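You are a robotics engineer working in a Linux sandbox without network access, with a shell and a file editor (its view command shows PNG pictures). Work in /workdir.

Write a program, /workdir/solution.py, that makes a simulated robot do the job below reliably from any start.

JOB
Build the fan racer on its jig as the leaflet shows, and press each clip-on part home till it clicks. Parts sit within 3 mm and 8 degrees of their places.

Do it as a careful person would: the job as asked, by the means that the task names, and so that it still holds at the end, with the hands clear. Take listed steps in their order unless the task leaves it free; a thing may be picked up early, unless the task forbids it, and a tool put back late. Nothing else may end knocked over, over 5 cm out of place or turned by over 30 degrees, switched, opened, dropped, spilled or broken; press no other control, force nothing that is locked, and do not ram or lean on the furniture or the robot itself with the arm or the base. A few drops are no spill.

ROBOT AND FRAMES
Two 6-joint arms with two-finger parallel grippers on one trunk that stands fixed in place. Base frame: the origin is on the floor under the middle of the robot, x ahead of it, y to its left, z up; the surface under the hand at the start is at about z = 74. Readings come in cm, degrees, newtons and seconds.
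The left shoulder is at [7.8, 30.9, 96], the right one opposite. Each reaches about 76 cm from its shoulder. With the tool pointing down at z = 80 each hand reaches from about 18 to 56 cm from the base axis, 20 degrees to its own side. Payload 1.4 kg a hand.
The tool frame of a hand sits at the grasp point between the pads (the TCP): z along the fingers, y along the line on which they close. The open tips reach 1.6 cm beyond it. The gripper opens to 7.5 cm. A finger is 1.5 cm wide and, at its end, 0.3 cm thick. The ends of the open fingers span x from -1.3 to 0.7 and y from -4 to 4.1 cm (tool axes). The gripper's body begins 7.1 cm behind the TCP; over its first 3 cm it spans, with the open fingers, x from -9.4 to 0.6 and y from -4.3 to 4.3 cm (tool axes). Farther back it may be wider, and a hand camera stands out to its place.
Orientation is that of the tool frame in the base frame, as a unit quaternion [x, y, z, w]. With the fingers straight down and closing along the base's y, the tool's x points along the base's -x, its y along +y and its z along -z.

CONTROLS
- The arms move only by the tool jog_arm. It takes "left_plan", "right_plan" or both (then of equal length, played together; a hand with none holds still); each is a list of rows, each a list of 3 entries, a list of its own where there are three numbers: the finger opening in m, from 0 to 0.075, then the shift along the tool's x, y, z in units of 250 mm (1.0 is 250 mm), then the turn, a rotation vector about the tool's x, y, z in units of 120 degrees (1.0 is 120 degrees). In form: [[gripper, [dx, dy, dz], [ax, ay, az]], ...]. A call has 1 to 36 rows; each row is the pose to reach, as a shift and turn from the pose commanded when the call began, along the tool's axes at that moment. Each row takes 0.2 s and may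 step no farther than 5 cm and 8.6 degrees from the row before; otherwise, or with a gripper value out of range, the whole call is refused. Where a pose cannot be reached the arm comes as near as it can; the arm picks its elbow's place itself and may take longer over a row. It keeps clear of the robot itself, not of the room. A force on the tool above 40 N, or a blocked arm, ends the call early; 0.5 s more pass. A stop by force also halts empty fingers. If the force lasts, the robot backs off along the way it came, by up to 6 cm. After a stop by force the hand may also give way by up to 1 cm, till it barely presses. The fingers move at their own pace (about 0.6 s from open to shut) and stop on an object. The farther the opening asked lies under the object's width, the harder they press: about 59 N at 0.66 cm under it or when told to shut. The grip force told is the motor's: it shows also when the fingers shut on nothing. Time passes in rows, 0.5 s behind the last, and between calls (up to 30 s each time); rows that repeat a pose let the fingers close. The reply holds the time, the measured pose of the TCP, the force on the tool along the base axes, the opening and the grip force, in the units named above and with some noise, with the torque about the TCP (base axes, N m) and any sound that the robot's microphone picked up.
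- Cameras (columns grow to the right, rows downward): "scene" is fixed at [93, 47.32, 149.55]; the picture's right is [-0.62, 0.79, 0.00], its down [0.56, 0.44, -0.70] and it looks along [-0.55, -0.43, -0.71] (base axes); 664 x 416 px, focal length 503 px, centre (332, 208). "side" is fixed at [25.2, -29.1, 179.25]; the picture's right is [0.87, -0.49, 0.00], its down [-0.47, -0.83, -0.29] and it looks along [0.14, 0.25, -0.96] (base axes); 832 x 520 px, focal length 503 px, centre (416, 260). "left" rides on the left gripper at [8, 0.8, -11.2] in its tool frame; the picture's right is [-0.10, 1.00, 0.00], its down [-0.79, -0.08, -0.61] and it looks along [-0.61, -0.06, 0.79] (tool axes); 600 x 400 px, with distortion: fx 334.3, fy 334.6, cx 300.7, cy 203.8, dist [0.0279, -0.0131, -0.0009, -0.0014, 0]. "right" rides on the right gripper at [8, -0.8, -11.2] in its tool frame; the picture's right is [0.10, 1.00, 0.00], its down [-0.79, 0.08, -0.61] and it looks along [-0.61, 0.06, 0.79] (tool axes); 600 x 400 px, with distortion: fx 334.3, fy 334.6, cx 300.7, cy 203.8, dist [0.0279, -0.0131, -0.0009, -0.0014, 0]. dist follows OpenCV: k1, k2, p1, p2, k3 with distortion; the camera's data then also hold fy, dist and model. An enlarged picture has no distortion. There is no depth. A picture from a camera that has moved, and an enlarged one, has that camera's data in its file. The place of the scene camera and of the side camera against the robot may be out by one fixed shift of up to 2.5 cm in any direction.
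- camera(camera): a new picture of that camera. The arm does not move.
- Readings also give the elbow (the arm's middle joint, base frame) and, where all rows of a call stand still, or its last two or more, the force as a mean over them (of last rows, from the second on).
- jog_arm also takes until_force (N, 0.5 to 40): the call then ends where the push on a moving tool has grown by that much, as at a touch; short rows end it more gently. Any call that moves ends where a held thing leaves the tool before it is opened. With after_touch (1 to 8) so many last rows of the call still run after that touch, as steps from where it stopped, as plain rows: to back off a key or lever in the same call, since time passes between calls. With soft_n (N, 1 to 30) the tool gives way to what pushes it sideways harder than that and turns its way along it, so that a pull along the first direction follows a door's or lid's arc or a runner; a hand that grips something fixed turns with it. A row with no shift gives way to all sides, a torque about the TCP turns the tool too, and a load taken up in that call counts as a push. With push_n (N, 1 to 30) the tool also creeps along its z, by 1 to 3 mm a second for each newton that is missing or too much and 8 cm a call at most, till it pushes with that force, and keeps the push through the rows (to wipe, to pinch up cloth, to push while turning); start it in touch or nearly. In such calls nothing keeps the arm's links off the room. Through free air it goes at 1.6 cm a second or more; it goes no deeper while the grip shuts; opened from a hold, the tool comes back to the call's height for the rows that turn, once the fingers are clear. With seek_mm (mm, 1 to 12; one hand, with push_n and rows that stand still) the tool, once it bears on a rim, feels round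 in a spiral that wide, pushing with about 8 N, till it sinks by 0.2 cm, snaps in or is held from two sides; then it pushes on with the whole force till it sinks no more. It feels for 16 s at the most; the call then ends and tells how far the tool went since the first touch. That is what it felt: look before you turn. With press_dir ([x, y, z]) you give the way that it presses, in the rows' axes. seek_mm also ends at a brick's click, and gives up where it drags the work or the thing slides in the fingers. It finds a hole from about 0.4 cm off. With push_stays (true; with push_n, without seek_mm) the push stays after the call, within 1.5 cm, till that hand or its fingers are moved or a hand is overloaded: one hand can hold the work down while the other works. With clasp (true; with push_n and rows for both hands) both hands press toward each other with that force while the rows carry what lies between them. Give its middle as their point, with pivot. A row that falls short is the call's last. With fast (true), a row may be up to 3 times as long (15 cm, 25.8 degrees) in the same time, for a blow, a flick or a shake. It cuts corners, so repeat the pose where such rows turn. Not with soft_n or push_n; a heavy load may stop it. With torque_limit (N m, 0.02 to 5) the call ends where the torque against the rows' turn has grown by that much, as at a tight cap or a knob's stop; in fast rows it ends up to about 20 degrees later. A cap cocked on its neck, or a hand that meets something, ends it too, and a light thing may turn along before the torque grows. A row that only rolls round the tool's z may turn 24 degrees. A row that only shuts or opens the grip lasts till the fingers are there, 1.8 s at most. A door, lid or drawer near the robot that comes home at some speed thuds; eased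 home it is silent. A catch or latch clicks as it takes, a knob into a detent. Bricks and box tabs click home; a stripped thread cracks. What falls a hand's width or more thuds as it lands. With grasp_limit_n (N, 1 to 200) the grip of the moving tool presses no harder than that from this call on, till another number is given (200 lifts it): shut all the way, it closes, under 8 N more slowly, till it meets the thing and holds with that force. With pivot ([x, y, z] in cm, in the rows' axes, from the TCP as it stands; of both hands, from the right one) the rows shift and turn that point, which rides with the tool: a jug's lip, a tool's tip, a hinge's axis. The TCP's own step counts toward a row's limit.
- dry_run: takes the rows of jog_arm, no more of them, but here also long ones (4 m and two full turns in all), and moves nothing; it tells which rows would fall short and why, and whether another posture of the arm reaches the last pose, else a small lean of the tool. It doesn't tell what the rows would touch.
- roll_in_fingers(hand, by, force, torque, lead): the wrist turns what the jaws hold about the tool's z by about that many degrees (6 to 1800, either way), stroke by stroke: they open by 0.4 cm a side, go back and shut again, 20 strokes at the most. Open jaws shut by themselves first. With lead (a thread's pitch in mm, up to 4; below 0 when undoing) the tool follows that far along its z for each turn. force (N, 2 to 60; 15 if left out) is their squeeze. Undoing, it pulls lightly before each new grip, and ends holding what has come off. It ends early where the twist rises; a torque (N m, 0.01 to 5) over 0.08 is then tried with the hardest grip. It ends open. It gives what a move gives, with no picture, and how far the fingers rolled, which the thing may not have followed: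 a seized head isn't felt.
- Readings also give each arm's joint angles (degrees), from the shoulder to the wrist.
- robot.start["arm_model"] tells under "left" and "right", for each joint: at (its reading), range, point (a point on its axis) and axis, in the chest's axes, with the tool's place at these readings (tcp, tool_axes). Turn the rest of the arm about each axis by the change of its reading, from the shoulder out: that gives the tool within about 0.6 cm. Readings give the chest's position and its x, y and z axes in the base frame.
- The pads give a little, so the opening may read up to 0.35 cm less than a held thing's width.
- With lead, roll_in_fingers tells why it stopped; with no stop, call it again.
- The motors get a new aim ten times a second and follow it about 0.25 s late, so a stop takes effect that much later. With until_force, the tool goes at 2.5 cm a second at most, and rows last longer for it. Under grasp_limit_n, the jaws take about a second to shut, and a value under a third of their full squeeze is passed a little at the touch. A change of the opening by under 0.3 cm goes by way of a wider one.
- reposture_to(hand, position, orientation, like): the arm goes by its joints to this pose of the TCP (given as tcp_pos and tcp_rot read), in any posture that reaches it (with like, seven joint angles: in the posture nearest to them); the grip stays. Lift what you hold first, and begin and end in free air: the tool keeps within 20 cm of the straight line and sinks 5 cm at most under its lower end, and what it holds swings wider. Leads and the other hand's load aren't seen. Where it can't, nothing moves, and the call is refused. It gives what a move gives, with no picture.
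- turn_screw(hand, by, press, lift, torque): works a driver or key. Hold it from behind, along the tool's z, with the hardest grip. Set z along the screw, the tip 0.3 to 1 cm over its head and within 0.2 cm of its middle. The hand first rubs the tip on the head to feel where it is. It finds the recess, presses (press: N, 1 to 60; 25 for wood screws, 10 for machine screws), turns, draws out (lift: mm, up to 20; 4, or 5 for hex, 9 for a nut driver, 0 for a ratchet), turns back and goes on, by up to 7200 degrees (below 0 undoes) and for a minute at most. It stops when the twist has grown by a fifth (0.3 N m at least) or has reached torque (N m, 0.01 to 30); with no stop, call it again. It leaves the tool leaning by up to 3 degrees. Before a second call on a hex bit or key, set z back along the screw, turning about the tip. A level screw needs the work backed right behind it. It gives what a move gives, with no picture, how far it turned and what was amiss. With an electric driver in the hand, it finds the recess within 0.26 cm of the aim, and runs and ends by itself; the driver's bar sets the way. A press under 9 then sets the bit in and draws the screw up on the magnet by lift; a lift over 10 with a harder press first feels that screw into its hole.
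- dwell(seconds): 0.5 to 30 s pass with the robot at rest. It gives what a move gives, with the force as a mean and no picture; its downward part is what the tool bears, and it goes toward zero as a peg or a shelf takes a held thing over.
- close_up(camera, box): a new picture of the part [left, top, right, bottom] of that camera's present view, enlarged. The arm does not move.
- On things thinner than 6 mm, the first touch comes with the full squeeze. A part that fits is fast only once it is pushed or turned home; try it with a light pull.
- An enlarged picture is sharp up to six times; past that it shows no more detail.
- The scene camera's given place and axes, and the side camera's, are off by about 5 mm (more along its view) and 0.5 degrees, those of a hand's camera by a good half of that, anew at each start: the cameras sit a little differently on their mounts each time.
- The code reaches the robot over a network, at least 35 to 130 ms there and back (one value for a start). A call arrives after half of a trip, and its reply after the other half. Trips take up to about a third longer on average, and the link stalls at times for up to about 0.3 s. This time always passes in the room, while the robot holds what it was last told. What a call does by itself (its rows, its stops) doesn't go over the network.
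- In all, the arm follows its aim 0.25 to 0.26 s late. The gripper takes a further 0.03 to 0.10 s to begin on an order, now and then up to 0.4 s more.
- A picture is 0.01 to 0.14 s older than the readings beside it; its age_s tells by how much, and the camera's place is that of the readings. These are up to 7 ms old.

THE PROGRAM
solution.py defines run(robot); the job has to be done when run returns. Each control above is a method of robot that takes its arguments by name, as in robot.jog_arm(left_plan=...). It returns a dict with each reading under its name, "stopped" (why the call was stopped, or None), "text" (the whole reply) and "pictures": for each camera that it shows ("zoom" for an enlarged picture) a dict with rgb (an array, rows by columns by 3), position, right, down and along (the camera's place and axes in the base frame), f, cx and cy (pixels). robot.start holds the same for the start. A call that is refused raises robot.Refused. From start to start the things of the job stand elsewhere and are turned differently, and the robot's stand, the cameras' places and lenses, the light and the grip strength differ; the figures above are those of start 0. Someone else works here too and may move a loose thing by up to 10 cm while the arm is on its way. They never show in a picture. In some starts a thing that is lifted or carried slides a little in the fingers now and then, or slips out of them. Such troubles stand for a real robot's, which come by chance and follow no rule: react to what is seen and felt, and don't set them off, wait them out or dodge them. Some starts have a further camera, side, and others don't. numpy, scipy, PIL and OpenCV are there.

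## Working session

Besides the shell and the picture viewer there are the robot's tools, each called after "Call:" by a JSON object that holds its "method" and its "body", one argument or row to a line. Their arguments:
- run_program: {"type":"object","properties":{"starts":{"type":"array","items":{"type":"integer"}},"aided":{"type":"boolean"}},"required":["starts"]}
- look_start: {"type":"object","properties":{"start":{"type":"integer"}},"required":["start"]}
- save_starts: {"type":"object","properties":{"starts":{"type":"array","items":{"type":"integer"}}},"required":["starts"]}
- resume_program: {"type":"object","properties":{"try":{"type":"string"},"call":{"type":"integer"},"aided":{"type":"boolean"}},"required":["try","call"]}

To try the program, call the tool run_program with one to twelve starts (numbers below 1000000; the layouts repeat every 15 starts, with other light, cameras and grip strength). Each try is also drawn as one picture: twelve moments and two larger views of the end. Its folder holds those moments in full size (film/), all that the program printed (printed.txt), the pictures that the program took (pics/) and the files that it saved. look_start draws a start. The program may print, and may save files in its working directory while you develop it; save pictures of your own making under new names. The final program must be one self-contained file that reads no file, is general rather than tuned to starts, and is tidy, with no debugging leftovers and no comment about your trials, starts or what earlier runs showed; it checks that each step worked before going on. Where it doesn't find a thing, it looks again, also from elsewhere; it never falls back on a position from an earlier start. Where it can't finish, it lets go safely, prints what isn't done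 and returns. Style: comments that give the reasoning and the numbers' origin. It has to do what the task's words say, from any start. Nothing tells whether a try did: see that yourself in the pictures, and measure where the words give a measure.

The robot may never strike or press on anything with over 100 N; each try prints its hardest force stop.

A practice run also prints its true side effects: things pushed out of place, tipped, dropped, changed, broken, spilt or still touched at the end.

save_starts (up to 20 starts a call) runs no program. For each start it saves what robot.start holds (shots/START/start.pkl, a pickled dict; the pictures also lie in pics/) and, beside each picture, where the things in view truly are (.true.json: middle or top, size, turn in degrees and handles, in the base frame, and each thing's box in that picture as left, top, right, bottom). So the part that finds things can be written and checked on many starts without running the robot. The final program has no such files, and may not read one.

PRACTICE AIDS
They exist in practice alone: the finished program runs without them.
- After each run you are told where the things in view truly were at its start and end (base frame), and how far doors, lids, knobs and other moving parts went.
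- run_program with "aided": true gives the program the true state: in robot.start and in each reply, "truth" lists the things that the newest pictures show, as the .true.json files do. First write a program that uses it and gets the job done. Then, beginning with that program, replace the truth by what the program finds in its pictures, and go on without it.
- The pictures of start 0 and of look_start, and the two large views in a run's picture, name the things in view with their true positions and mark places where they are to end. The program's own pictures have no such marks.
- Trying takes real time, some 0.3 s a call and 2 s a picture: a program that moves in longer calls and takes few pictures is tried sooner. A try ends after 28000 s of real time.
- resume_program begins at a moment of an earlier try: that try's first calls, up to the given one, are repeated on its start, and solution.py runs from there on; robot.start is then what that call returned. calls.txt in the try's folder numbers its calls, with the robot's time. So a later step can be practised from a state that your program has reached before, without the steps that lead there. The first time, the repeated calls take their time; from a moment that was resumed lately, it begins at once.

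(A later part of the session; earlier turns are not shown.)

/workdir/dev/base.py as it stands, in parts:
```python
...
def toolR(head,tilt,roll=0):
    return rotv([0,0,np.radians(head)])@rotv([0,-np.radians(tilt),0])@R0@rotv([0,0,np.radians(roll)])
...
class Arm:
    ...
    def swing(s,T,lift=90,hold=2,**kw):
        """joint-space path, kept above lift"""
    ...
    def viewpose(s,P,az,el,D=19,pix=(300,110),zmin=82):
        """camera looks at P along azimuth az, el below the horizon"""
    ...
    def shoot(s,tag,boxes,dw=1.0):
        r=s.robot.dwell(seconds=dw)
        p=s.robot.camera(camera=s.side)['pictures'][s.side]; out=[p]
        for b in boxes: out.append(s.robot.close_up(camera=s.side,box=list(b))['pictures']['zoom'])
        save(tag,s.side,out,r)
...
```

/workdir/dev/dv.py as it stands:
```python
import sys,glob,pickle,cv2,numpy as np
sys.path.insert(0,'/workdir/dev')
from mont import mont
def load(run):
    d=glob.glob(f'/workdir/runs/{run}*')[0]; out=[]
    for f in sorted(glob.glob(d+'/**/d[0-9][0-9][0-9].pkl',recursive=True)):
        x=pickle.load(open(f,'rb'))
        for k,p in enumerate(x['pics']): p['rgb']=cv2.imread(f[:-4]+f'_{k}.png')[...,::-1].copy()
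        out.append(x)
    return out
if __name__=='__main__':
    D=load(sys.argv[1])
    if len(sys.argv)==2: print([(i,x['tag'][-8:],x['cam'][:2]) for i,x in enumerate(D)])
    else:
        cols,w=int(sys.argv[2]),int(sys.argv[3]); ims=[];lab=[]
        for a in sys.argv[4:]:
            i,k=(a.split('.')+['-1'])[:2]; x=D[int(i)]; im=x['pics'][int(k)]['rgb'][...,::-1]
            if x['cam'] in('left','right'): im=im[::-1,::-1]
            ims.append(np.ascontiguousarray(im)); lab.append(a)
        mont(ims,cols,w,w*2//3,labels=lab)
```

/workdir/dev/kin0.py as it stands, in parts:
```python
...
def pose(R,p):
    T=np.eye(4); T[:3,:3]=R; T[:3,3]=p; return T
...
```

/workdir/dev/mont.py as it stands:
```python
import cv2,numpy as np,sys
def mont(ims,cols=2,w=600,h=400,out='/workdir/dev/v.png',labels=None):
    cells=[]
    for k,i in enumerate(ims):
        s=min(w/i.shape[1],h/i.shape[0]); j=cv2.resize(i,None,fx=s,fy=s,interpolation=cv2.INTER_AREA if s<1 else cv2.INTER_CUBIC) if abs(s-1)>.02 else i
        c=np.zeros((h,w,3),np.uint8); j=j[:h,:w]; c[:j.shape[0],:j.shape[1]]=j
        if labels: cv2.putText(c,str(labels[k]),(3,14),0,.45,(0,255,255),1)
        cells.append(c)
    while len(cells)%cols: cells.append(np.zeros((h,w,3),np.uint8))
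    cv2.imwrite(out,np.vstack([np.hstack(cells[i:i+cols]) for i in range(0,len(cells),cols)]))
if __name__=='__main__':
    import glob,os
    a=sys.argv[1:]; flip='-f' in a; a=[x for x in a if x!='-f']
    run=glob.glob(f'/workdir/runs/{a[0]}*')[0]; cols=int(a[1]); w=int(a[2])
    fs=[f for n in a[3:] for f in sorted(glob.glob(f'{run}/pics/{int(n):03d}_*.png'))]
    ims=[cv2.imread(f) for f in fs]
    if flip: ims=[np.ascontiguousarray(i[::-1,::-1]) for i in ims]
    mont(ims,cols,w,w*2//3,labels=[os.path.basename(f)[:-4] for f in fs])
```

View /workdir/dev/v1.png

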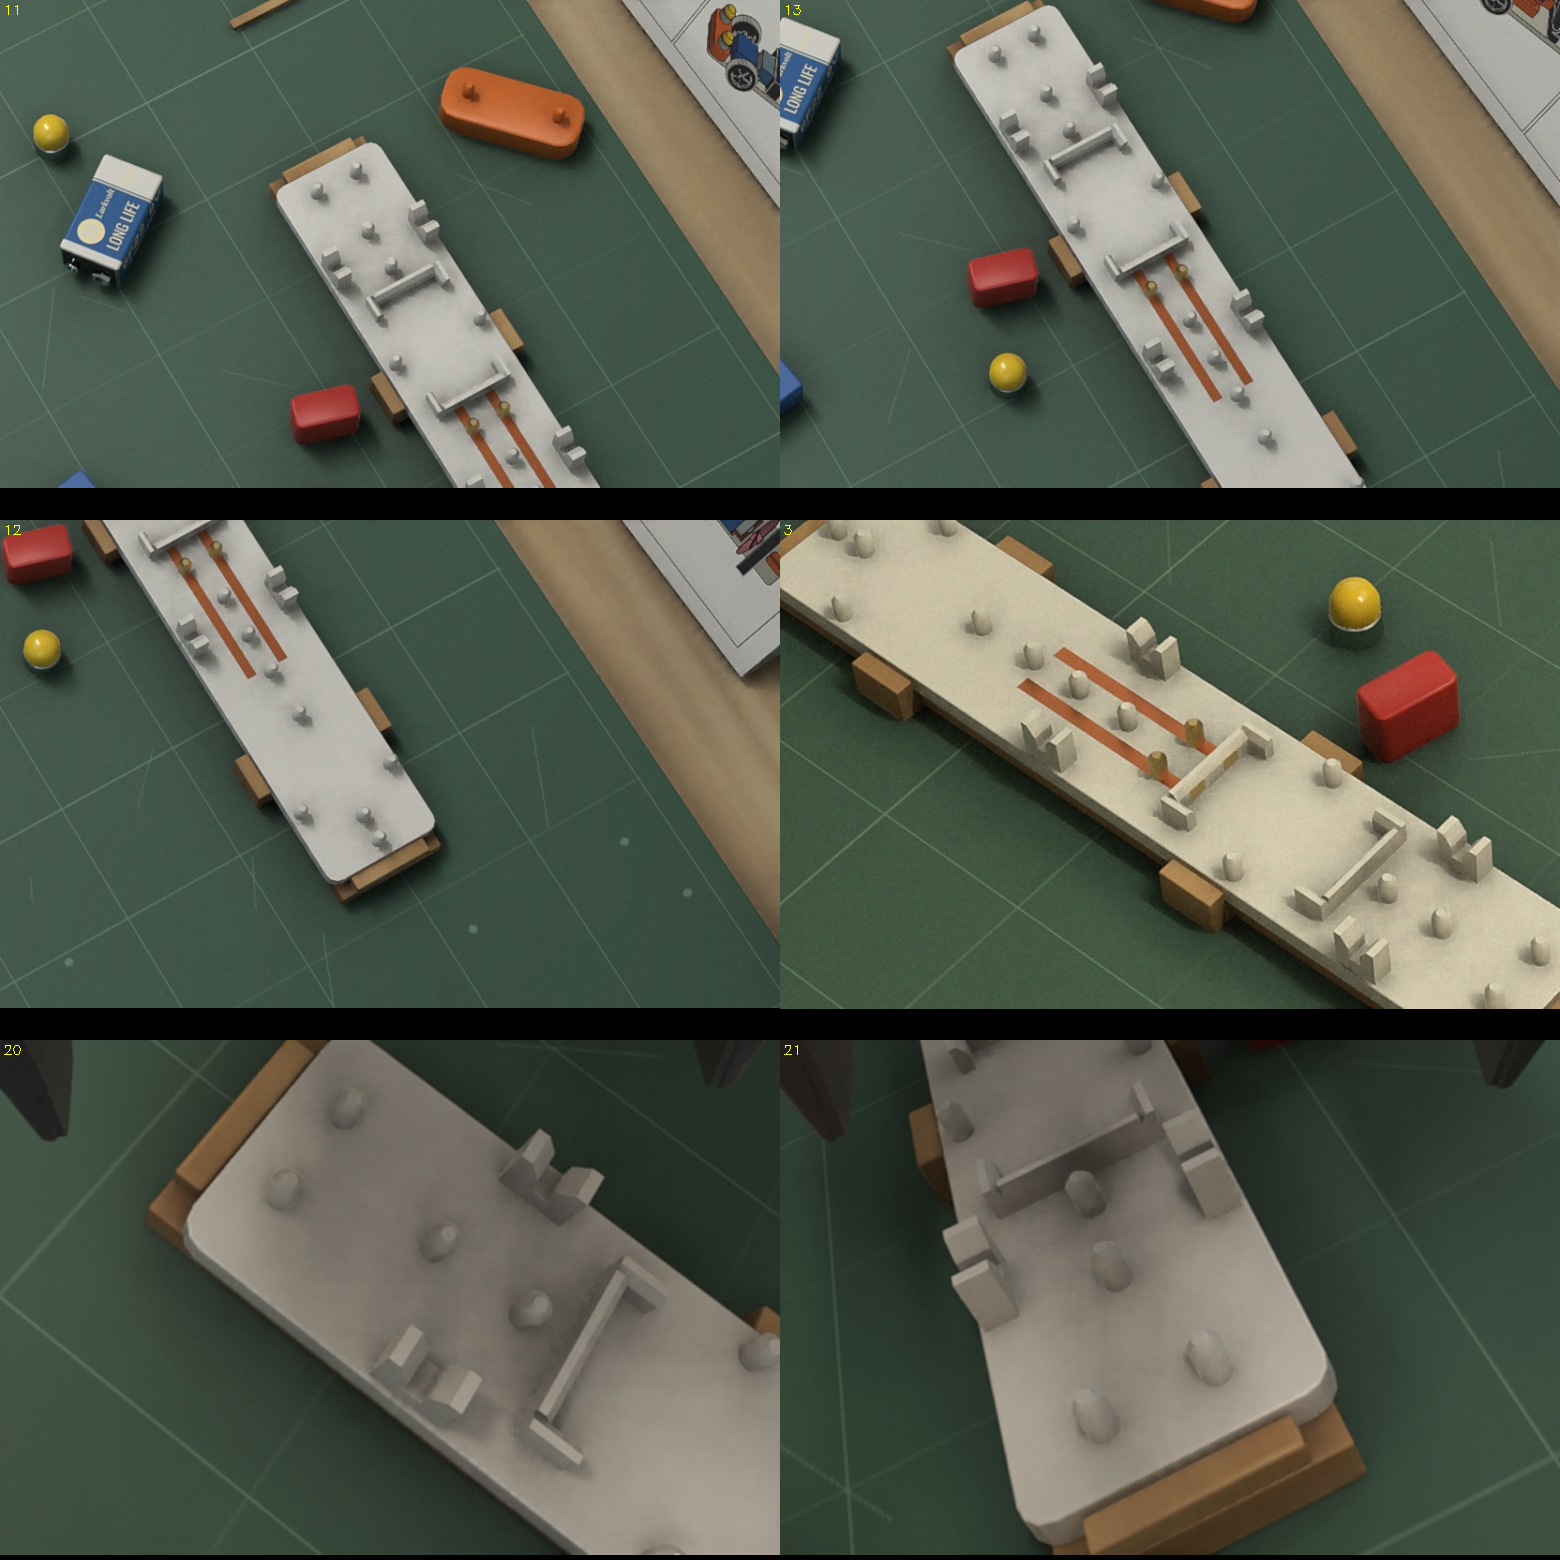

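View /workdir/dev/v.png

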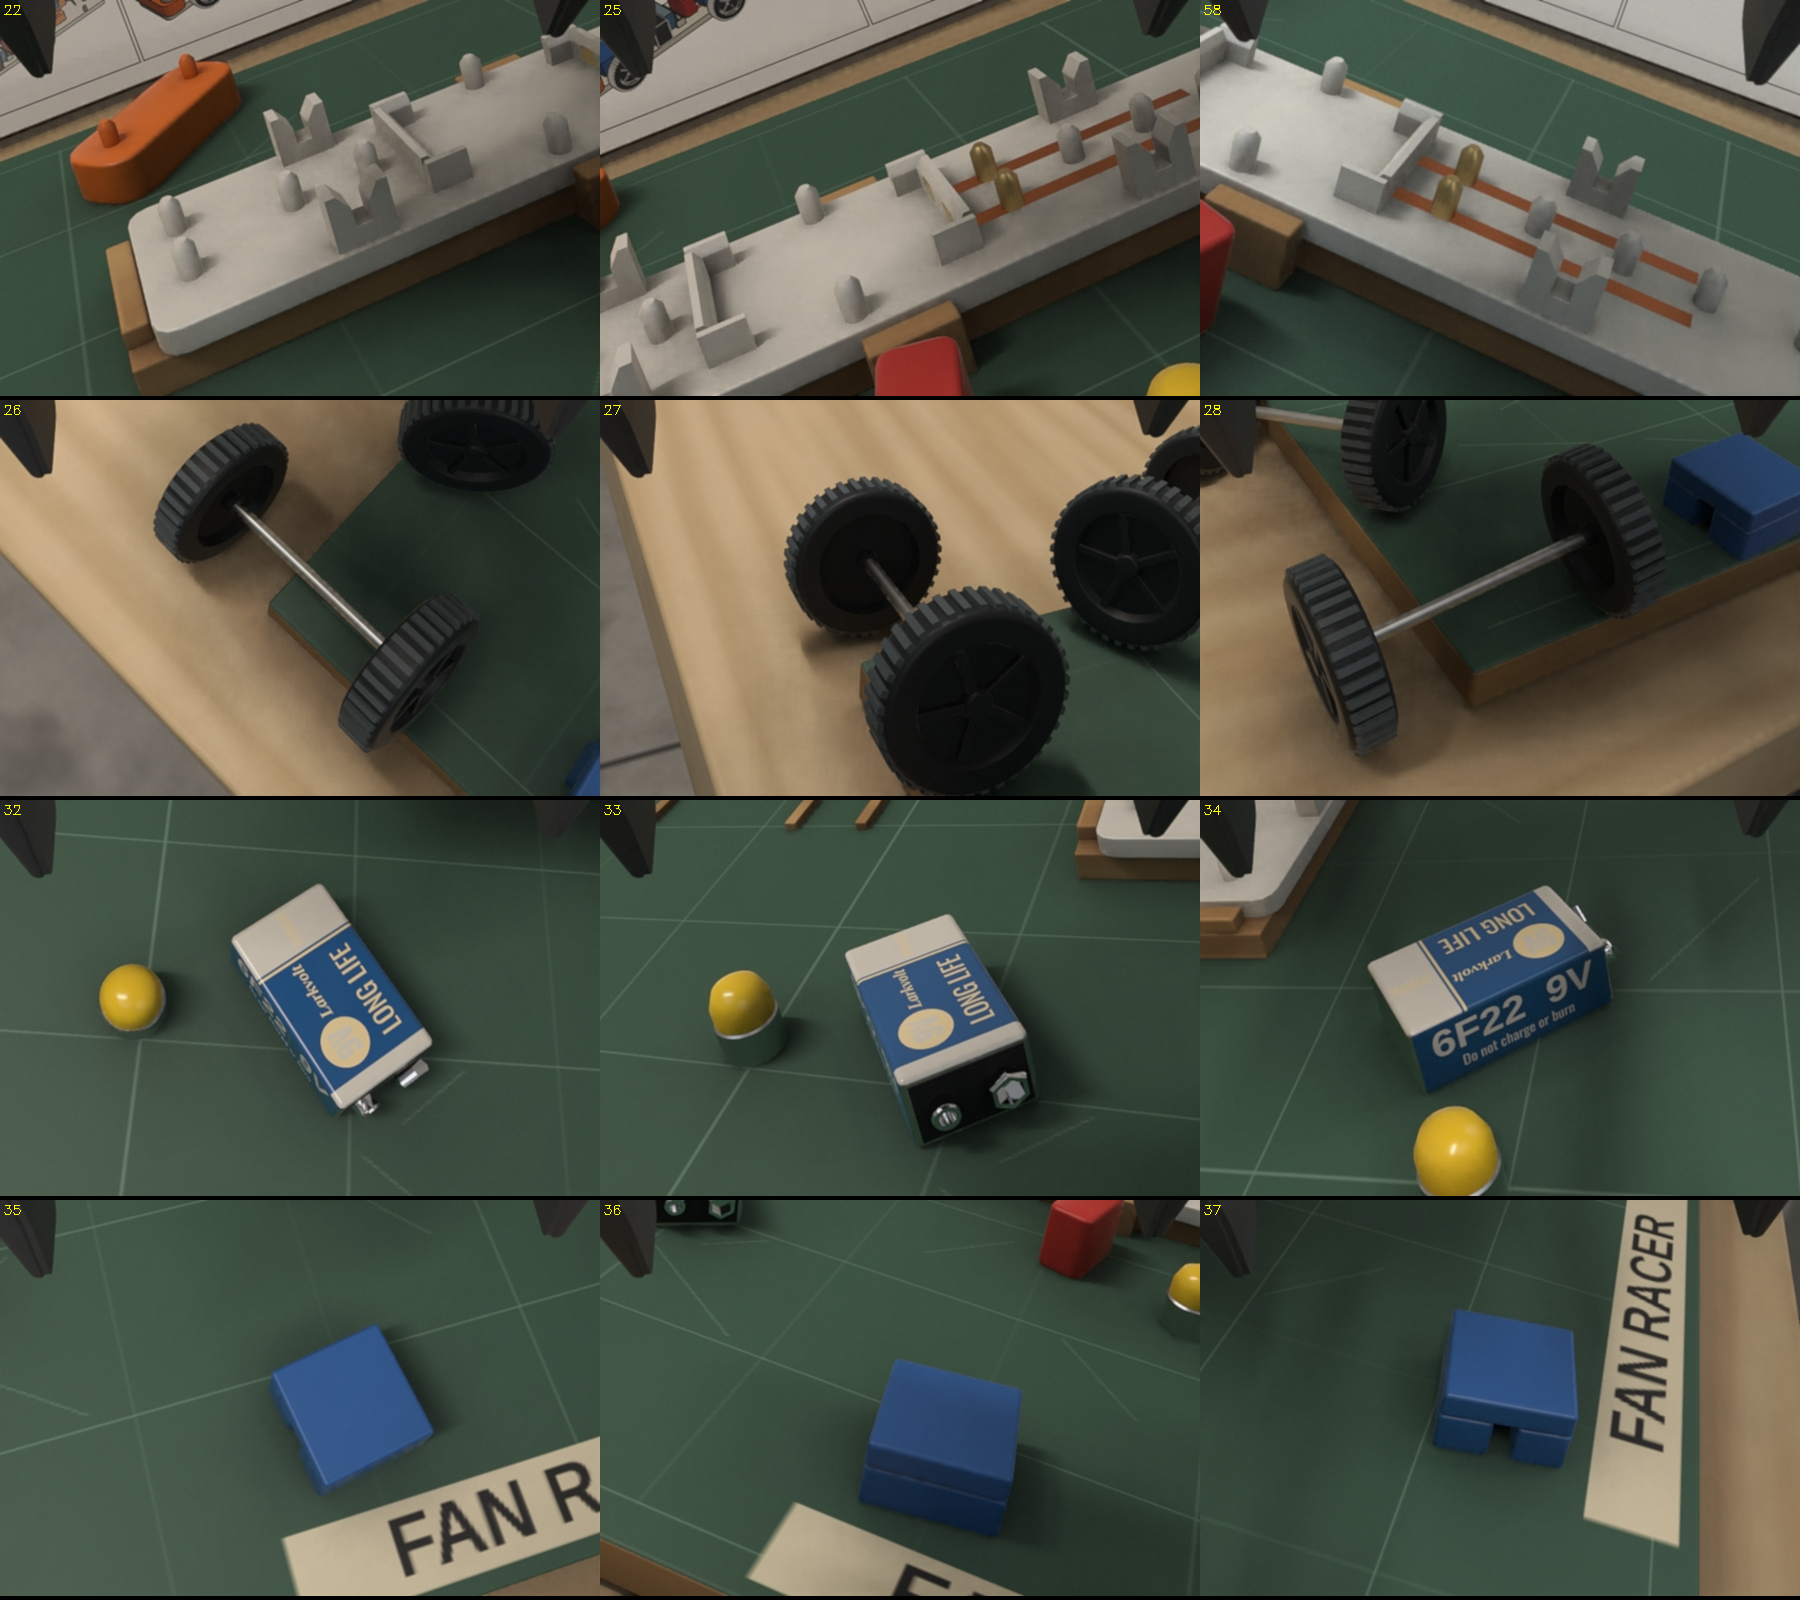

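```bash
cd /workdir; python3 dev/dv.py 005 4 480 41 43 50 51 52 53 55 45 59 60 61 62 63 64 4 5 14 15 16 17
```

```text
(no output)
```

View /workdir/dev/v.png

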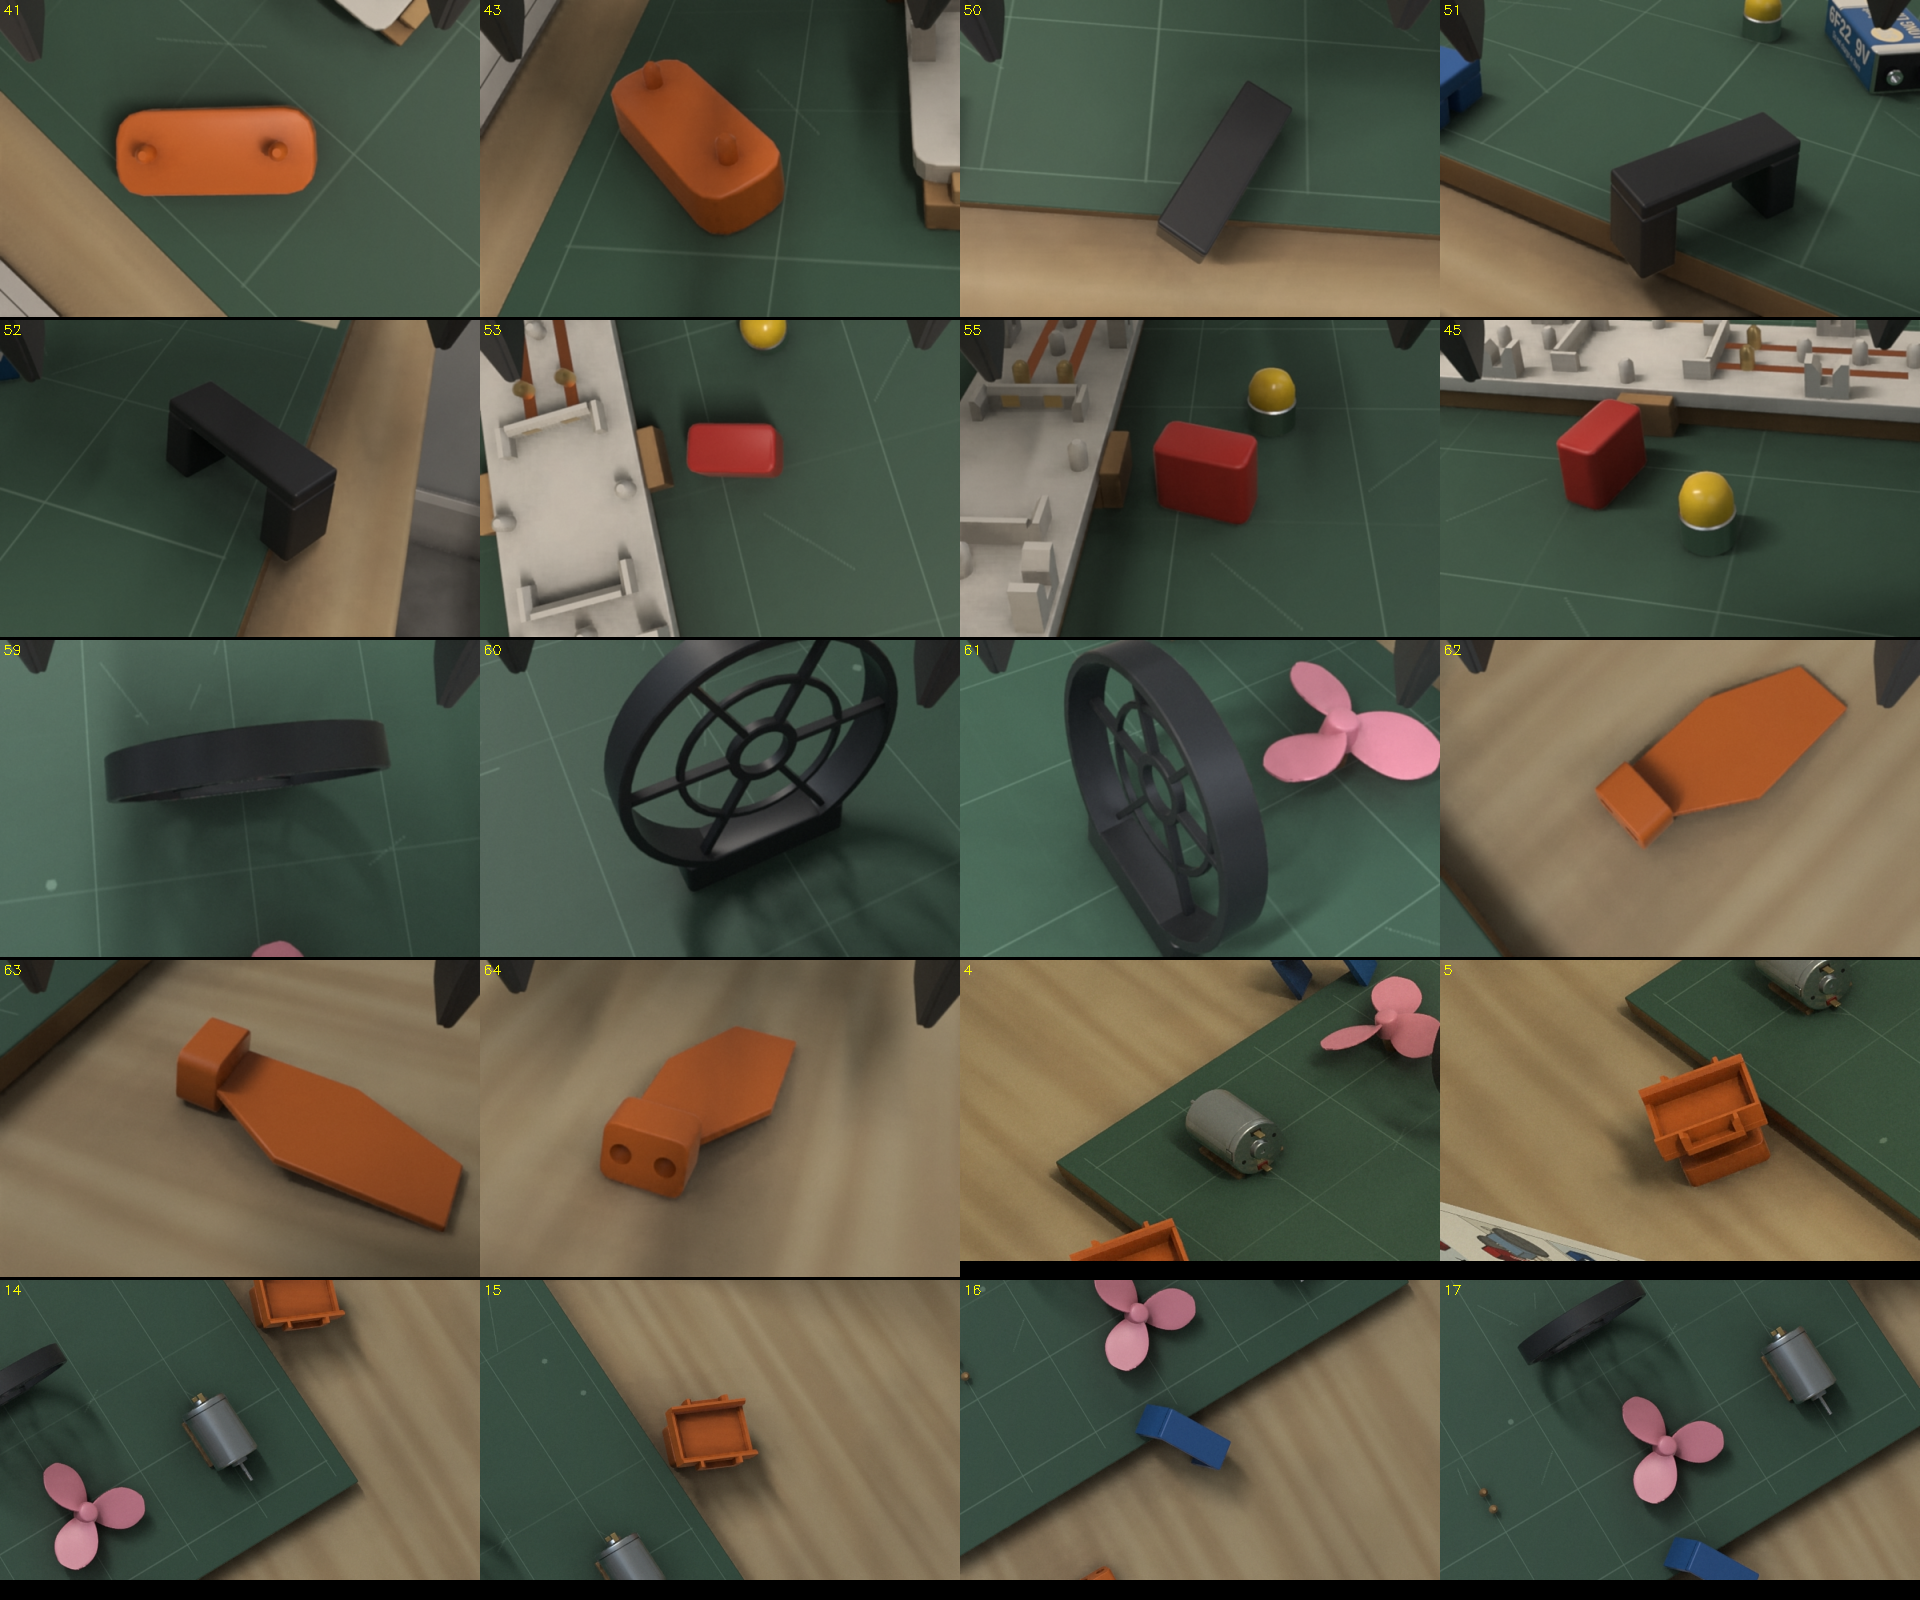

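```bash
cd /workdir; cat > dev/e1.py <<'EOF'
def run(robot):
    t0=time.time()
    A={s:Arm(robot,s) for s in ('left','right')}
    th=robot.start['truth']
    home={'left':pose(toolR(30,0),[22,48,98]),'right':pose(toolR(-30,0),[22,-48,98])}
    for s in A: A[s].swing(home[s],quiet=True)
    gd=[t for t in th if t['name']=='fan guard'][0]['centre']
    first=gd[1]>-25
    names=['racer motor','motor pylon','motor clamp','pink propeller','fan guard','tail fin'] if first else ['motor pylon','motor clamp']
    a=A['right']; jobs=[]
    for t in th:
        if t['name'] in names:
            P=np.array(t['centre']); rad=np.degrees(np.arctan2(P[1]+30,P[0]-6))
            jobs+=[(t['name'],P,rad+d,el,D+(6 if t['name'] in('fan guard','tail fin') else 0)) for d,el,D in ((0,80,24),(80,35,23),(0,25,23),(-80,35,23))]
    if first: jobs+=[('chassis',(gd[0]+5,gd[1]+dy,76.5),az,el,22) for dy in (13,20) for az,el in ((20,70),(80,45),(10,22))]
    for name,P,az,el,D in jobs:
        P=np.array(P,float); b=a.viewpose(P,az,el,D,zmin=85.5 if (first or name!='motor pylon') and name!='chassis' else 81)
        if b is None: print('no view',name); continue
        a.swing(b[1],quiet=True); a.shoot(name,[(195,40,405,180)])
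    a.swing(home['right'],quiet=True)
    print(time.strftime('%X',time.gmtime(t0)),time.time()-t0)
EOF
cat dev/kin0.py dev/base.py dev/e1.py > solution.py
```

```text
(no output)
```

Call:
{"method": "run_program", "body": {
  "starts": [8,13],
  "aided": true
}}

```text
start 8: the program ran to its end; ended at 117 s after 75 calls; force stops 0; side effects: none; picture: runs/006_start8/film.png
truly, at the start (base frame, cm): racer wheel set middle [30.9, 32.5, 76.6], turned 95.0 degrees; racer wheel set middle [57.9, 10.5, 77.1], turned 110.0 degrees; racer battery middle [42.5, 9.1, 76.0], turned -21.0 degrees; racer motor middle [55.5, -30.8, 76.6], turned -180.0 degrees; axle keeper middle [39.2, 38.7, 75.4], turned -34.0 degrees; axle keeper middle [32.7, 14.5, 75.9], turned -39.0 degrees; bumper middle [47.3, 38.3, 75.5], turned -90.0 degrees; marker lamp middle [58.5, 17.3, 76.1], turned -177.0 degrees; marker lamp middle [40.1, 26.7, 76.1], turned 170.0 degrees; battery strap middle [35.1, -22.1, 76.3], turned -152.0 degrees; power jumper middle [41.4, -6.6, 76.2], turned 37.0 degrees; motor pylon middle [33.3, -36.0, 77.2], turned 36.0 degrees; motor clamp middle [40.2, -16.7, 76.7], turned 141.0 degrees; pink propeller middle [46.2, -30.0, 76.7], turned -90.0 degrees; fan guard middle [45.0, -22.0, 79.4], turned -90.0 degrees; tail fin middle [32.4, -9.9, 78.9], turned 49.0 degrees
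truly, at the end (base frame, cm): racer wheel set middle [30.9, 32.5, 76.6], turned 95.0 degrees; racer wheel set middle [57.9, 10.5, 77.1], turned 110.0 degrees; racer battery middle [42.5, 9.1, 76.0], turned -21.0 degrees; racer motor middle [55.5, -30.8, 76.6], turned -180.0 degrees; axle keeper middle [39.2, 38.7, 75.4], turned -34.0 degrees; axle keeper middle [32.7, 14.5, 75.9], turned -39.0 degrees; bumper middle [47.3, 38.3, 75.5], turned -90.0 degrees; marker lamp middle [58.5, 17.3, 76.1], turned -177.0 degrees; marker lamp middle [40.1, 26.7, 76.1], turned 170.0 degrees; battery strap middle [35.1, -22.1, 76.3], turned -152.0 degrees; power jumper middle [41.4, -6.6, 76.2], turned 37.0 degrees; motor pylon middle [33.3, -36.0, 77.2], turned 36.0 degrees; motor clamp middle [40.2, -16.7, 76.7], turned 141.0 degrees; pink propeller middle [46.2, -30.0, 76.7], turned -90.0 degrees; fan guard middle [45.0, -22.0, 79.4], turned -90.0 degrees; tail fin middle [32.4, -9.9, 78.9], turned 49.0 degrees
no view racer motor
no view racer motor
no view racer motor
no view motor pylon
no view motor pylon
no view motor pylon
no view motor clamp
no view motor clamp
no view motor clamp
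no view pink propeller
no view pink propeller
no view pink propeller
09:45:54 94.2353663444519

start 13: the program ran to its end; ended at 40 s after 23 calls; force stops 0; side effects: none; picture: runs/006_start13/film.png
truly, at the start (base frame, cm): racer wheel set middle [49.9, 27.7, 77.1], turned -123.0 degrees; racer wheel set middle [61.7, 26.6, 76.6], turned 89.0 degrees; racer battery middle [44.9, 20.5, 76.0], turned -46.0 degrees; racer motor middle [55.5, -35.8, 76.6], turned -180.0 degrees; axle keeper middle [36.1, 29.3, 75.9], turned 179.0 degrees; axle keeper middle [57.1, 5.8, 75.9], turned 28.0 degrees; bumper middle [27.6, 27.0, 75.0], turned 13.0 degrees; marker lamp middle [63.3, 19.9, 74.9], turned -179.0 degrees; marker lamp middle [43.0, 27.2, 76.1], turned 113.0 degrees; battery strap middle [43.6, 5.1, 76.3], turned 149.0 degrees; power jumper middle [31.3, 14.7, 76.2], turned -29.0 degrees; motor pylon middle [65.2, -29.1, 75.8], turned -78.0 degrees; motor clamp middle [35.1, -40.7, 76.7], turned -84.0 degrees; pink propeller middle [46.2, -35.0, 76.7], turned -90.0 degrees; fan guard middle [45.0, -27.0, 79.4], turned -90.0 degrees; tail fin middle [39.0, -21.6, 78.9], turned -115.0 degrees
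truly, at the end (base frame, cm): racer wheel set middle [49.9, 27.7, 77.1], turned -123.0 degrees; racer wheel set middle [61.7, 26.6, 76.6], turned 89.0 degrees; racer battery middle [44.9, 20.5, 76.0], turned -46.0 degrees; racer motor middle [55.5, -35.8, 76.6], turned -180.0 degrees; axle keeper middle [36.1, 29.3, 75.9], turned 179.0 degrees; axle keeper middle [57.1, 5.8, 75.9], turned 28.0 degrees; bumper middle [27.6, 27.0, 75.0], turned 13.0 degrees; marker lamp middle [63.3, 19.9, 74.9], turned -179.0 degrees; marker lamp middle [43.0, 27.2, 76.1], turned 113.0 degrees; battery strap middle [43.6, 5.1, 76.3], turned 149.0 degrees; power jumper middle [31.3, 14.7, 76.2], turned -29.0 degrees; motor pylon middle [65.2, -29.1, 75.8], turned -78.0 degrees; motor clamp middle [35.1, -40.7, 76.7], turned -84.0 degrees; pink propeller middle [46.2, -35.0, 76.7], turned -90.0 degrees; fan guard middle [45.0, -27.0, 79.4], turned -90.0 degrees; tail fin middle [39.0, -21.6, 78.9], turned -115.0 degrees
no view motor clamp
no view motor clamp
no view motor clamp
09:45:54 32.39219260215759
```

```bash
cd /workdir; cat > dev/e1.py <<'EOF'
def run(robot):
    t0=time.time()
    A={s:Arm(robot,s) for s in ('left','right')}
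    th=robot.start['truth']
    home={'left':pose(toolR(30,0),[22,48,98]),'right':pose(toolR(-30,0),[22,-48,98])}
    for s in A: A[s].swing(home[s],quiet=True)
    names=['racer motor','motor pylon','motor clamp','pink propeller']
    a=A['right']; jobs=[]
    tall=[np.array(t['centre'][:2]) for t in th if t['name'] in ('fan guard','tail fin')]
    for t in th:
        if t['name'] in names:
            P=np.array(t['centre']); rad=np.degrees(np.arctan2(P[1]+30,P[0]-6))
            jobs+=[(t['name'],P,rad+d,el,D) for d,el,D in ((0,80,27),(70,35,30),(0,28,30),(-70,35,30))]
    for name,P,az,el,D in jobs:
        P=np.array(P,float); b=a.viewpose(P,az,el,D,zmin=85.5) or a.viewpose(P,az,el,D+4,zmin=85.5)
        if b is None: print('no view',name); continue
        a.swing(b[1],quiet=True); a.shoot(name,[(217,55,383,165)])
    a.swing(home['right'],quiet=True)
    print(time.strftime('%X',time.gmtime(t0)),time.time()-t0)
EOF
cat dev/kin0.py dev/base.py dev/e1.py > solution.py
```

```text
(no output)
```

Call:
{"method": "run_program", "body": {
  "starts": [8,2,6,10],
  "aided": true
}}

```text
start 8: the program ran to its end; ended at 106 s after 67 calls; force stops 0; side effects: none; picture: runs/007_start8/film.png
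truly, at the start (base frame, cm): racer wheel set middle [30.9, 32.5, 76.6], turned 95.0 degrees; racer wheel set middle [57.9, 10.5, 77.1], turned 110.0 degrees; racer battery middle [42.5, 9.1, 76.0], turned -21.0 degrees; racer motor middle [55.5, -30.8, 76.6], turned -180.0 degrees; axle keeper middle [39.2, 38.7, 75.4], turned -34.0 degrees; axle keeper middle [32.7, 14.5, 75.9], turned -39.0 degrees; bumper middle [47.3, 38.3, 75.5], turned -90.0 degrees; marker lamp middle [58.5, 17.3, 76.1], turned -177.0 degrees; marker lamp middle [40.1, 26.7, 76.1], turned 170.0 degrees; battery strap middle [35.1, -22.1, 76.3], turned -152.0 degrees; power jumper middle [41.4, -6.6, 76.2], turned 37.0 degrees; motor pylon middle [33.3, -36.0, 77.2], turned 36.0 degrees; motor clamp middle [40.2, -16.7, 76.7], turned 141.0 degrees; pink propeller middle [46.2, -30.0, 76.7], turned -90.0 degrees; fan guard middle [45.0, -22.0, 79.4], turned -90.0 degrees; tail fin middle [32.4, -9.9, 78.9], turned 49.0 degrees
truly, at the end (base frame, cm): racer wheel set middle [30.9, 32.5, 76.6], turned 95.0 degrees; racer wheel set middle [57.9, 10.5, 77.1], turned 110.0 degrees; racer battery middle [42.5, 9.1, 76.0], turned -21.0 degrees; racer motor middle [55.5, -30.8, 76.6], turned -180.0 degrees; axle keeper middle [39.2, 38.7, 75.4], turned -34.0 degrees; axle keeper middle [32.7, 14.5, 75.9], turned -39.0 degrees; bumper middle [47.3, 38.3, 75.5], turned -90.0 degrees; marker lamp middle [58.5, 17.3, 76.1], turned -177.0 degrees; marker lamp middle [40.1, 26.7, 76.1], turned 170.0 degrees; battery strap middle [35.1, -22.1, 76.3], turned -152.0 degrees; power jumper middle [41.4, -6.6, 76.2], turned 37.0 degrees; motor pylon middle [33.3, -36.0, 77.2], turned 36.0 degrees;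 motor clamp middle [40.2, -16.7, 76.7], turned 141.0 degrees; pink propeller middle [46.2, -30.0, 76.7], turned -90.0 degrees; fan guard middle [45.0, -22.0, 79.4], turned -90.0 degrees; tail fin middle [32.4, -9.9, 78.9], turned 49.0 degrees
09:48:25 95.44018483161926

start 2: the program ran to its end; ended at 110 s after 67 calls; force stops 0; side effects: none; picture: runs/007_start2/film.png
truly, at the start (base frame, cm): racer wheel set middle [38.0, 39.9, 76.6], turned 179.0 degrees; racer wheel set middle [53.2, 38.2, 76.6], turned 127.0 degrees; racer battery middle [31.7, -19.3, 76.0], turned -121.0 degrees; racer motor middle [55.5, -30.8, 76.6], turned -180.0 degrees; axle keeper middle [38.8, 30.0, 75.9], turned -76.0 degrees; axle keeper middle [43.8, 32.2, 75.9], turned 29.0 degrees; bumper middle [27.5, 15.8, 75.0], turned -10.0 degrees; marker lamp middle [44.3, 37.9, 74.9], turned -167.0 degrees; marker lamp middle [31.1, 8.9, 76.1], turned -170.0 degrees; battery strap middle [43.1, 5.4, 76.3], turned 155.0 degrees; power jumper middle [57.8, -4.3, 76.2], turned 67.0 degrees; motor pylon middle [58.9, 3.6, 77.2], turned 97.0 degrees; motor clamp middle [32.4, -1.4, 76.7], turned 43.0 degrees; pink propeller middle [46.2, -30.0, 76.7], turned -90.0 degrees; fan guard middle [45.0, -22.0, 79.4], turned -90.0 degrees; tail fin middle [60.1, -34.3, 78.9], turned -92.0 degrees
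truly, at the end (base frame, cm): racer wheel set middle [38.0, 39.9, 76.6], turned 179.0 degrees; racer wheel set middle [53.2, 38.2, 76.6], turned 127.0 degrees; racer battery middle [31.7, -19.3, 76.0], turned -121.0 degrees; racer motor middle [55.5, -30.8, 76.6], turned -180.0 degrees; axle keeper middle [38.8, 30.0, 75.9], turned -76.0 degrees; axle keeper middle [43.8, 32.2, 75.9], turned 29.0 degrees; bumper middle [27.5, 15.8, 75.0], turned -10.0 degrees; marker lamp middle [44.3, 37.9, 74.9], turned -167.0 degrees; marker lamp middle [31.1, 8.9, 76.1], turned -170.0 degrees; battery strap middle [43.1, 5.4, 76.3], turned 155.0 degrees; power jumper middle [57.8, -4.3, 76.2], turned 67.0 degrees; motor pylon middle [58.9, 3.6, 77.2], turned 97.0 degrees; motor clamp middle [32.4, -1.4, 76.7], turned 43.0 degrees; pink propeller middle [46.2, -30.0, 76.7], turned -90.0 degrees; fan guard middle [45.0, -22.0, 79.4], turned -90.0 degrees; tail fin middle [60.1, -34.3, 78.9], turned -92.0 degrees
09:48:25 98.18761968612671

start 6: the program ran to its end; ended at 85 s after 67 calls; force stops 1, the hardest at 40 N; side effects: none; picture: runs/007_start6/film.png
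truly, at the start (base frame, cm): racer wheel set middle [35.6, 30.3, 75.9], turned 82.0 degrees; racer wheel set middle [37.9, 21.9, 77.1], turned 10.0 degrees; racer battery middle [28.5, -8.1, 75.7], turned 117.0 degrees; racer motor middle [55.5, -40.8, 76.6], turned -180.0 degrees; axle keeper middle [46.0, 8.9, 75.9], turned 112.0 degrees; axle keeper middle [44.4, 27.7, 75.6], turned -129.0 degrees; bumper middle [28.8, 17.2, 76.0], turned -95.0 degrees; marker lamp middle [30.9, -21.2, 76.1], turned -133.0 degrees; marker lamp middle [60.5, -9.3, 76.1], turned -23.0 degrees; battery strap middle [59.2, -24.2, 76.3], turned 77.0 degrees; power jumper middle [30.1, -41.0, 76.2], turned 152.0 degrees; motor pylon middle [29.6, -33.9, 77.2], turned -149.0 degrees; motor clamp middle [43.4, -11.1, 76.7], turned 176.0 degrees; pink propeller middle [46.2, -40.0, 76.7], turned -90.0 degrees; fan guard middle [45.0, -32.0, 79.4], turned -90.0 degrees; tail fin middle [37.5, -9.0, 78.9], turned 133.0 degrees
truly, at the end (base frame, cm): racer wheel set middle [35.6, 30.3, 75.9], turned 82.0 degrees; racer wheel set middle [37.9, 21.9, 77.1], turned 10.0 degrees; racer battery middle [28.5, -8.1, 75.7], turned 117.0 degrees; racer motor middle [55.5, -40.8, 76.6], turned -180.0 degrees; axle keeper middle [46.0, 8.9, 75.9], turned 112.0 degrees; axle keeper middle [44.4, 27.7, 75.6], turned -129.0 degrees; bumper middle [28.8, 17.2, 76.0], turned -95.0 degrees; marker lamp middle [30.9, -21.2, 76.1], turned -133.0 degrees; marker lamp middle [60.5, -9.3, 76.1], turned -23.0 degrees; battery strap middle [59.2, -24.2, 76.3], turned 77.0 degrees; power jumper middle [30.1, -41.0, 76.2], turned 152.0 degrees; motor pylon middle [29.6, -33.9, 77.2], turned -149.0 degrees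; motor clamp middle [43.4, -11.1, 76.7], turned 176.0 degrees; pink propeller middle [46.2, -40.0, 76.7], turned -90.0 degrees; fan guard middle [45.0, -32.0, 79.4], turned -90.0 degrees; tail fin middle [37.5, -9.0, 78.9], turned 133.0 degrees
09:48:25 80.78666567802429

start 10: the program ran to its end; ended at 108 s after 67 calls; force stops 0; side effects: none; picture: runs/007_start10/film.png
truly, at the start (base frame, cm): racer wheel set middle [57.9, 39.3, 77.1], turned -171.0 degrees; racer wheel set middle [46.0, 44.9, 76.5], turned -151.0 degrees; racer battery middle [58.1, -13.7, 76.0], turned -100.0 degrees; racer motor middle [60.5, -25.8, 76.6], turned -180.0 degrees; axle keeper middle [44.6, 29.9, 75.9], turned 157.0 degrees; axle keeper middle [36.9, 2.7, 75.9], turned 153.0 degrees; bumper middle [52.2, 41.2, 76.2], turned 10.0 degrees; marker lamp middle [36.2, 15.5, 76.1], turned 112.0 degrees; marker lamp middle [64.2, 1.1, 76.1], turned 42.0 degrees; battery strap middle [32.3, 36.9, 74.8], turned -177.0 degrees; power jumper middle [32.9, -17.6, 74.7], turned -27.0 degrees; motor pylon middle [36.2, -10.9, 77.2], turned 32.0 degrees; motor clamp middle [64.8, 8.2, 76.7], turned 106.0 degrees; pink propeller middle [51.2, -25.0, 76.7], turned -90.0 degrees; fan guard middle [50.0, -17.0, 79.4], turned -90.0 degrees; tail fin middle [46.4, -33.8, 77.7], turned 162.0 degrees
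truly, at the end (base frame, cm): racer wheel set middle [57.9, 39.3, 77.1], turned -171.0 degrees; racer wheel set middle [46.0, 44.9, 76.5], turned -151.0 degrees; racer battery middle [58.1, -13.7, 76.0], turned -100.0 degrees; racer motor middle [60.5, -25.8, 76.6], turned -180.0 degrees; axle keeper middle [44.6, 29.9, 75.9], turned 157.0 degrees; axle keeper middle [36.9, 2.7, 75.9], turned 153.0 degrees; bumper middle [52.2, 41.2, 76.2], turned 10.0 degrees; marker lamp middle [36.2, 15.5, 76.1], turned 112.0 degrees; marker lamp middle [64.2, 1.1, 76.1], turned 42.0 degrees; battery strap middle [32.3, 36.9, 74.8], turned -177.0 degrees; power jumper middle [32.9, -17.6, 74.7], turned -27.0 degrees; motor pylon middle [36.2, -10.9, 77.2], turned 32.0 degrees; motor clamp middle [64.8, 8.2, 76.7], turned 106.0 degrees; pink propeller middle [51.2, -25.0, 76.7], turned -90.0 degrees; fan guard middle [50.0, -17.0, 79.4], turned -90.0 degrees; tail fin middle [46.4, -33.8, 77.7], turned 162.0 degrees
09:48:24 91.98971557617188
```

```bash
cd /workdir; python3 - <<'EOF'
import sys; sys.path.insert(0,'dev')
from dv import *
D8=load('007_start8'); D2=load('007_start2'); D10=load('007_start10'); D13=load('006_start13')
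ims=[D8[i] for i in range(16)]+[D13[1],D13[2],D10[5],D10[14]]
mont([np.ascontiguousarray(x['pics'][-1]['rgb'][::-1,::-1,::-1]) for x in ims],4,450,300,labels=list(range(20)))
D6=load('007_start6')
for i,x in enumerate(D6): print(i,x['tag'],x['r']['right_tcp_pos'],x['pics'][0]['position'],x['r']['right_wrist_force'],x['r']['time'])
EOF
cat runs/007_start6/calls.txt | grep -v -e camera -e close_up -e dwell | head -20
```

```text
0 racer motor [52.69, -43.07, 90.69] [ 49.71 -38.6  103.33] [-3.2, 0.9, -0.4] 11.4
1 racer motor [49.58, -50.0, 89.39] [ 42.22 -60.1   95.22] [-0.4, 0.3, 0.5] 18.9
2 racer motor [42.86, -36.68, 86.87] [ 30.07 -32.96  90.47] [1.0, -0.9, -0.1] 25.0
3 racer motor [53.98, -29.91, 89.74] [ 52.99 -17.51  95.58] [-3.2, -1.5, 0.1] 31.0
4 motor pylon [29.32, -30.97, 90.8] [ 25.57 -33.29 103.85] [1.5, 0.5, 0.4] 38.5
5 motor pylon [24.38, -43.82, 89.88] [ 18.81 -54.99  95.73] [0.5, -0.7, 0.0] 43.0
6 motor pylon [19.44, -31.1, 90.07] [ 11.88 -32.89 101.46] [1.7, -0.4, 0.3] 48.3
7 motor pylon [19.43, -31.1, 90.06] [ 11.88 -32.89 101.46] [1.6, 0.1, 0.6] 50.9
8 motor clamp [18.57, -30.92, 90.49] [ 12.05 -33.09 102.41] [1.5, 0.2, 0.7] 53.6
9 motor clamp [18.56, -30.92, 90.48] [ 12.05 -33.09 102.41] [0.6, -0.9, -0.1] 56.1
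10 motor clamp [18.32, -30.62, 90.21] [ 11.73 -32.64 102.17] [0.3, -1.1, 1.7] 58.6
11 motor clamp [18.31, -30.63, 90.21] [ 11.72 -32.64 102.17] [1.3, -0.5, 1.7] 61.1
12 pink propeller [37.35, -20.64, 79.99] [ 37.62 -15.98  92.94] [0.0, 0.7, 0.8] 66.0
13 pink propeller [48.43, -26.55, 85.09] [ 56.31 -29.53  95.97] [-2.5, -0.5, 0.4] 70.3
14 pink propeller [34.41, -32.11, 84.35] [ 28.38 -39.94  93.94] [0.8, 0.8, -0.6] 76.2
15 pink propeller [30.34, -24.29, 80.84] [ 18.01 -23.74  86.97] [1.2, -0.4, 1.3] 81.0
1 4.2 s jog_arm
2 6.7 s jog_arm
3 9.8 s jog_arm
7 17.4 s jog_arm
11 23.4 s jog_arm
15 29.4 s jog_arm
19 37.0 s jog_arm
23 41.5 s jog_arm
27 46.8 s jog_arm
31 49.3 s jog_arm
35 52.0 s jog_arm
39 54.5 s jog_arm
43 57.1 s jog_arm
47 59.6 s jog_arm
51 64.5 s jog_arm
55 68.8 s jog_arm
59 74.7 s jog_arm
63 79.4 s jog_arm
67 84.7 s jog_arm
```

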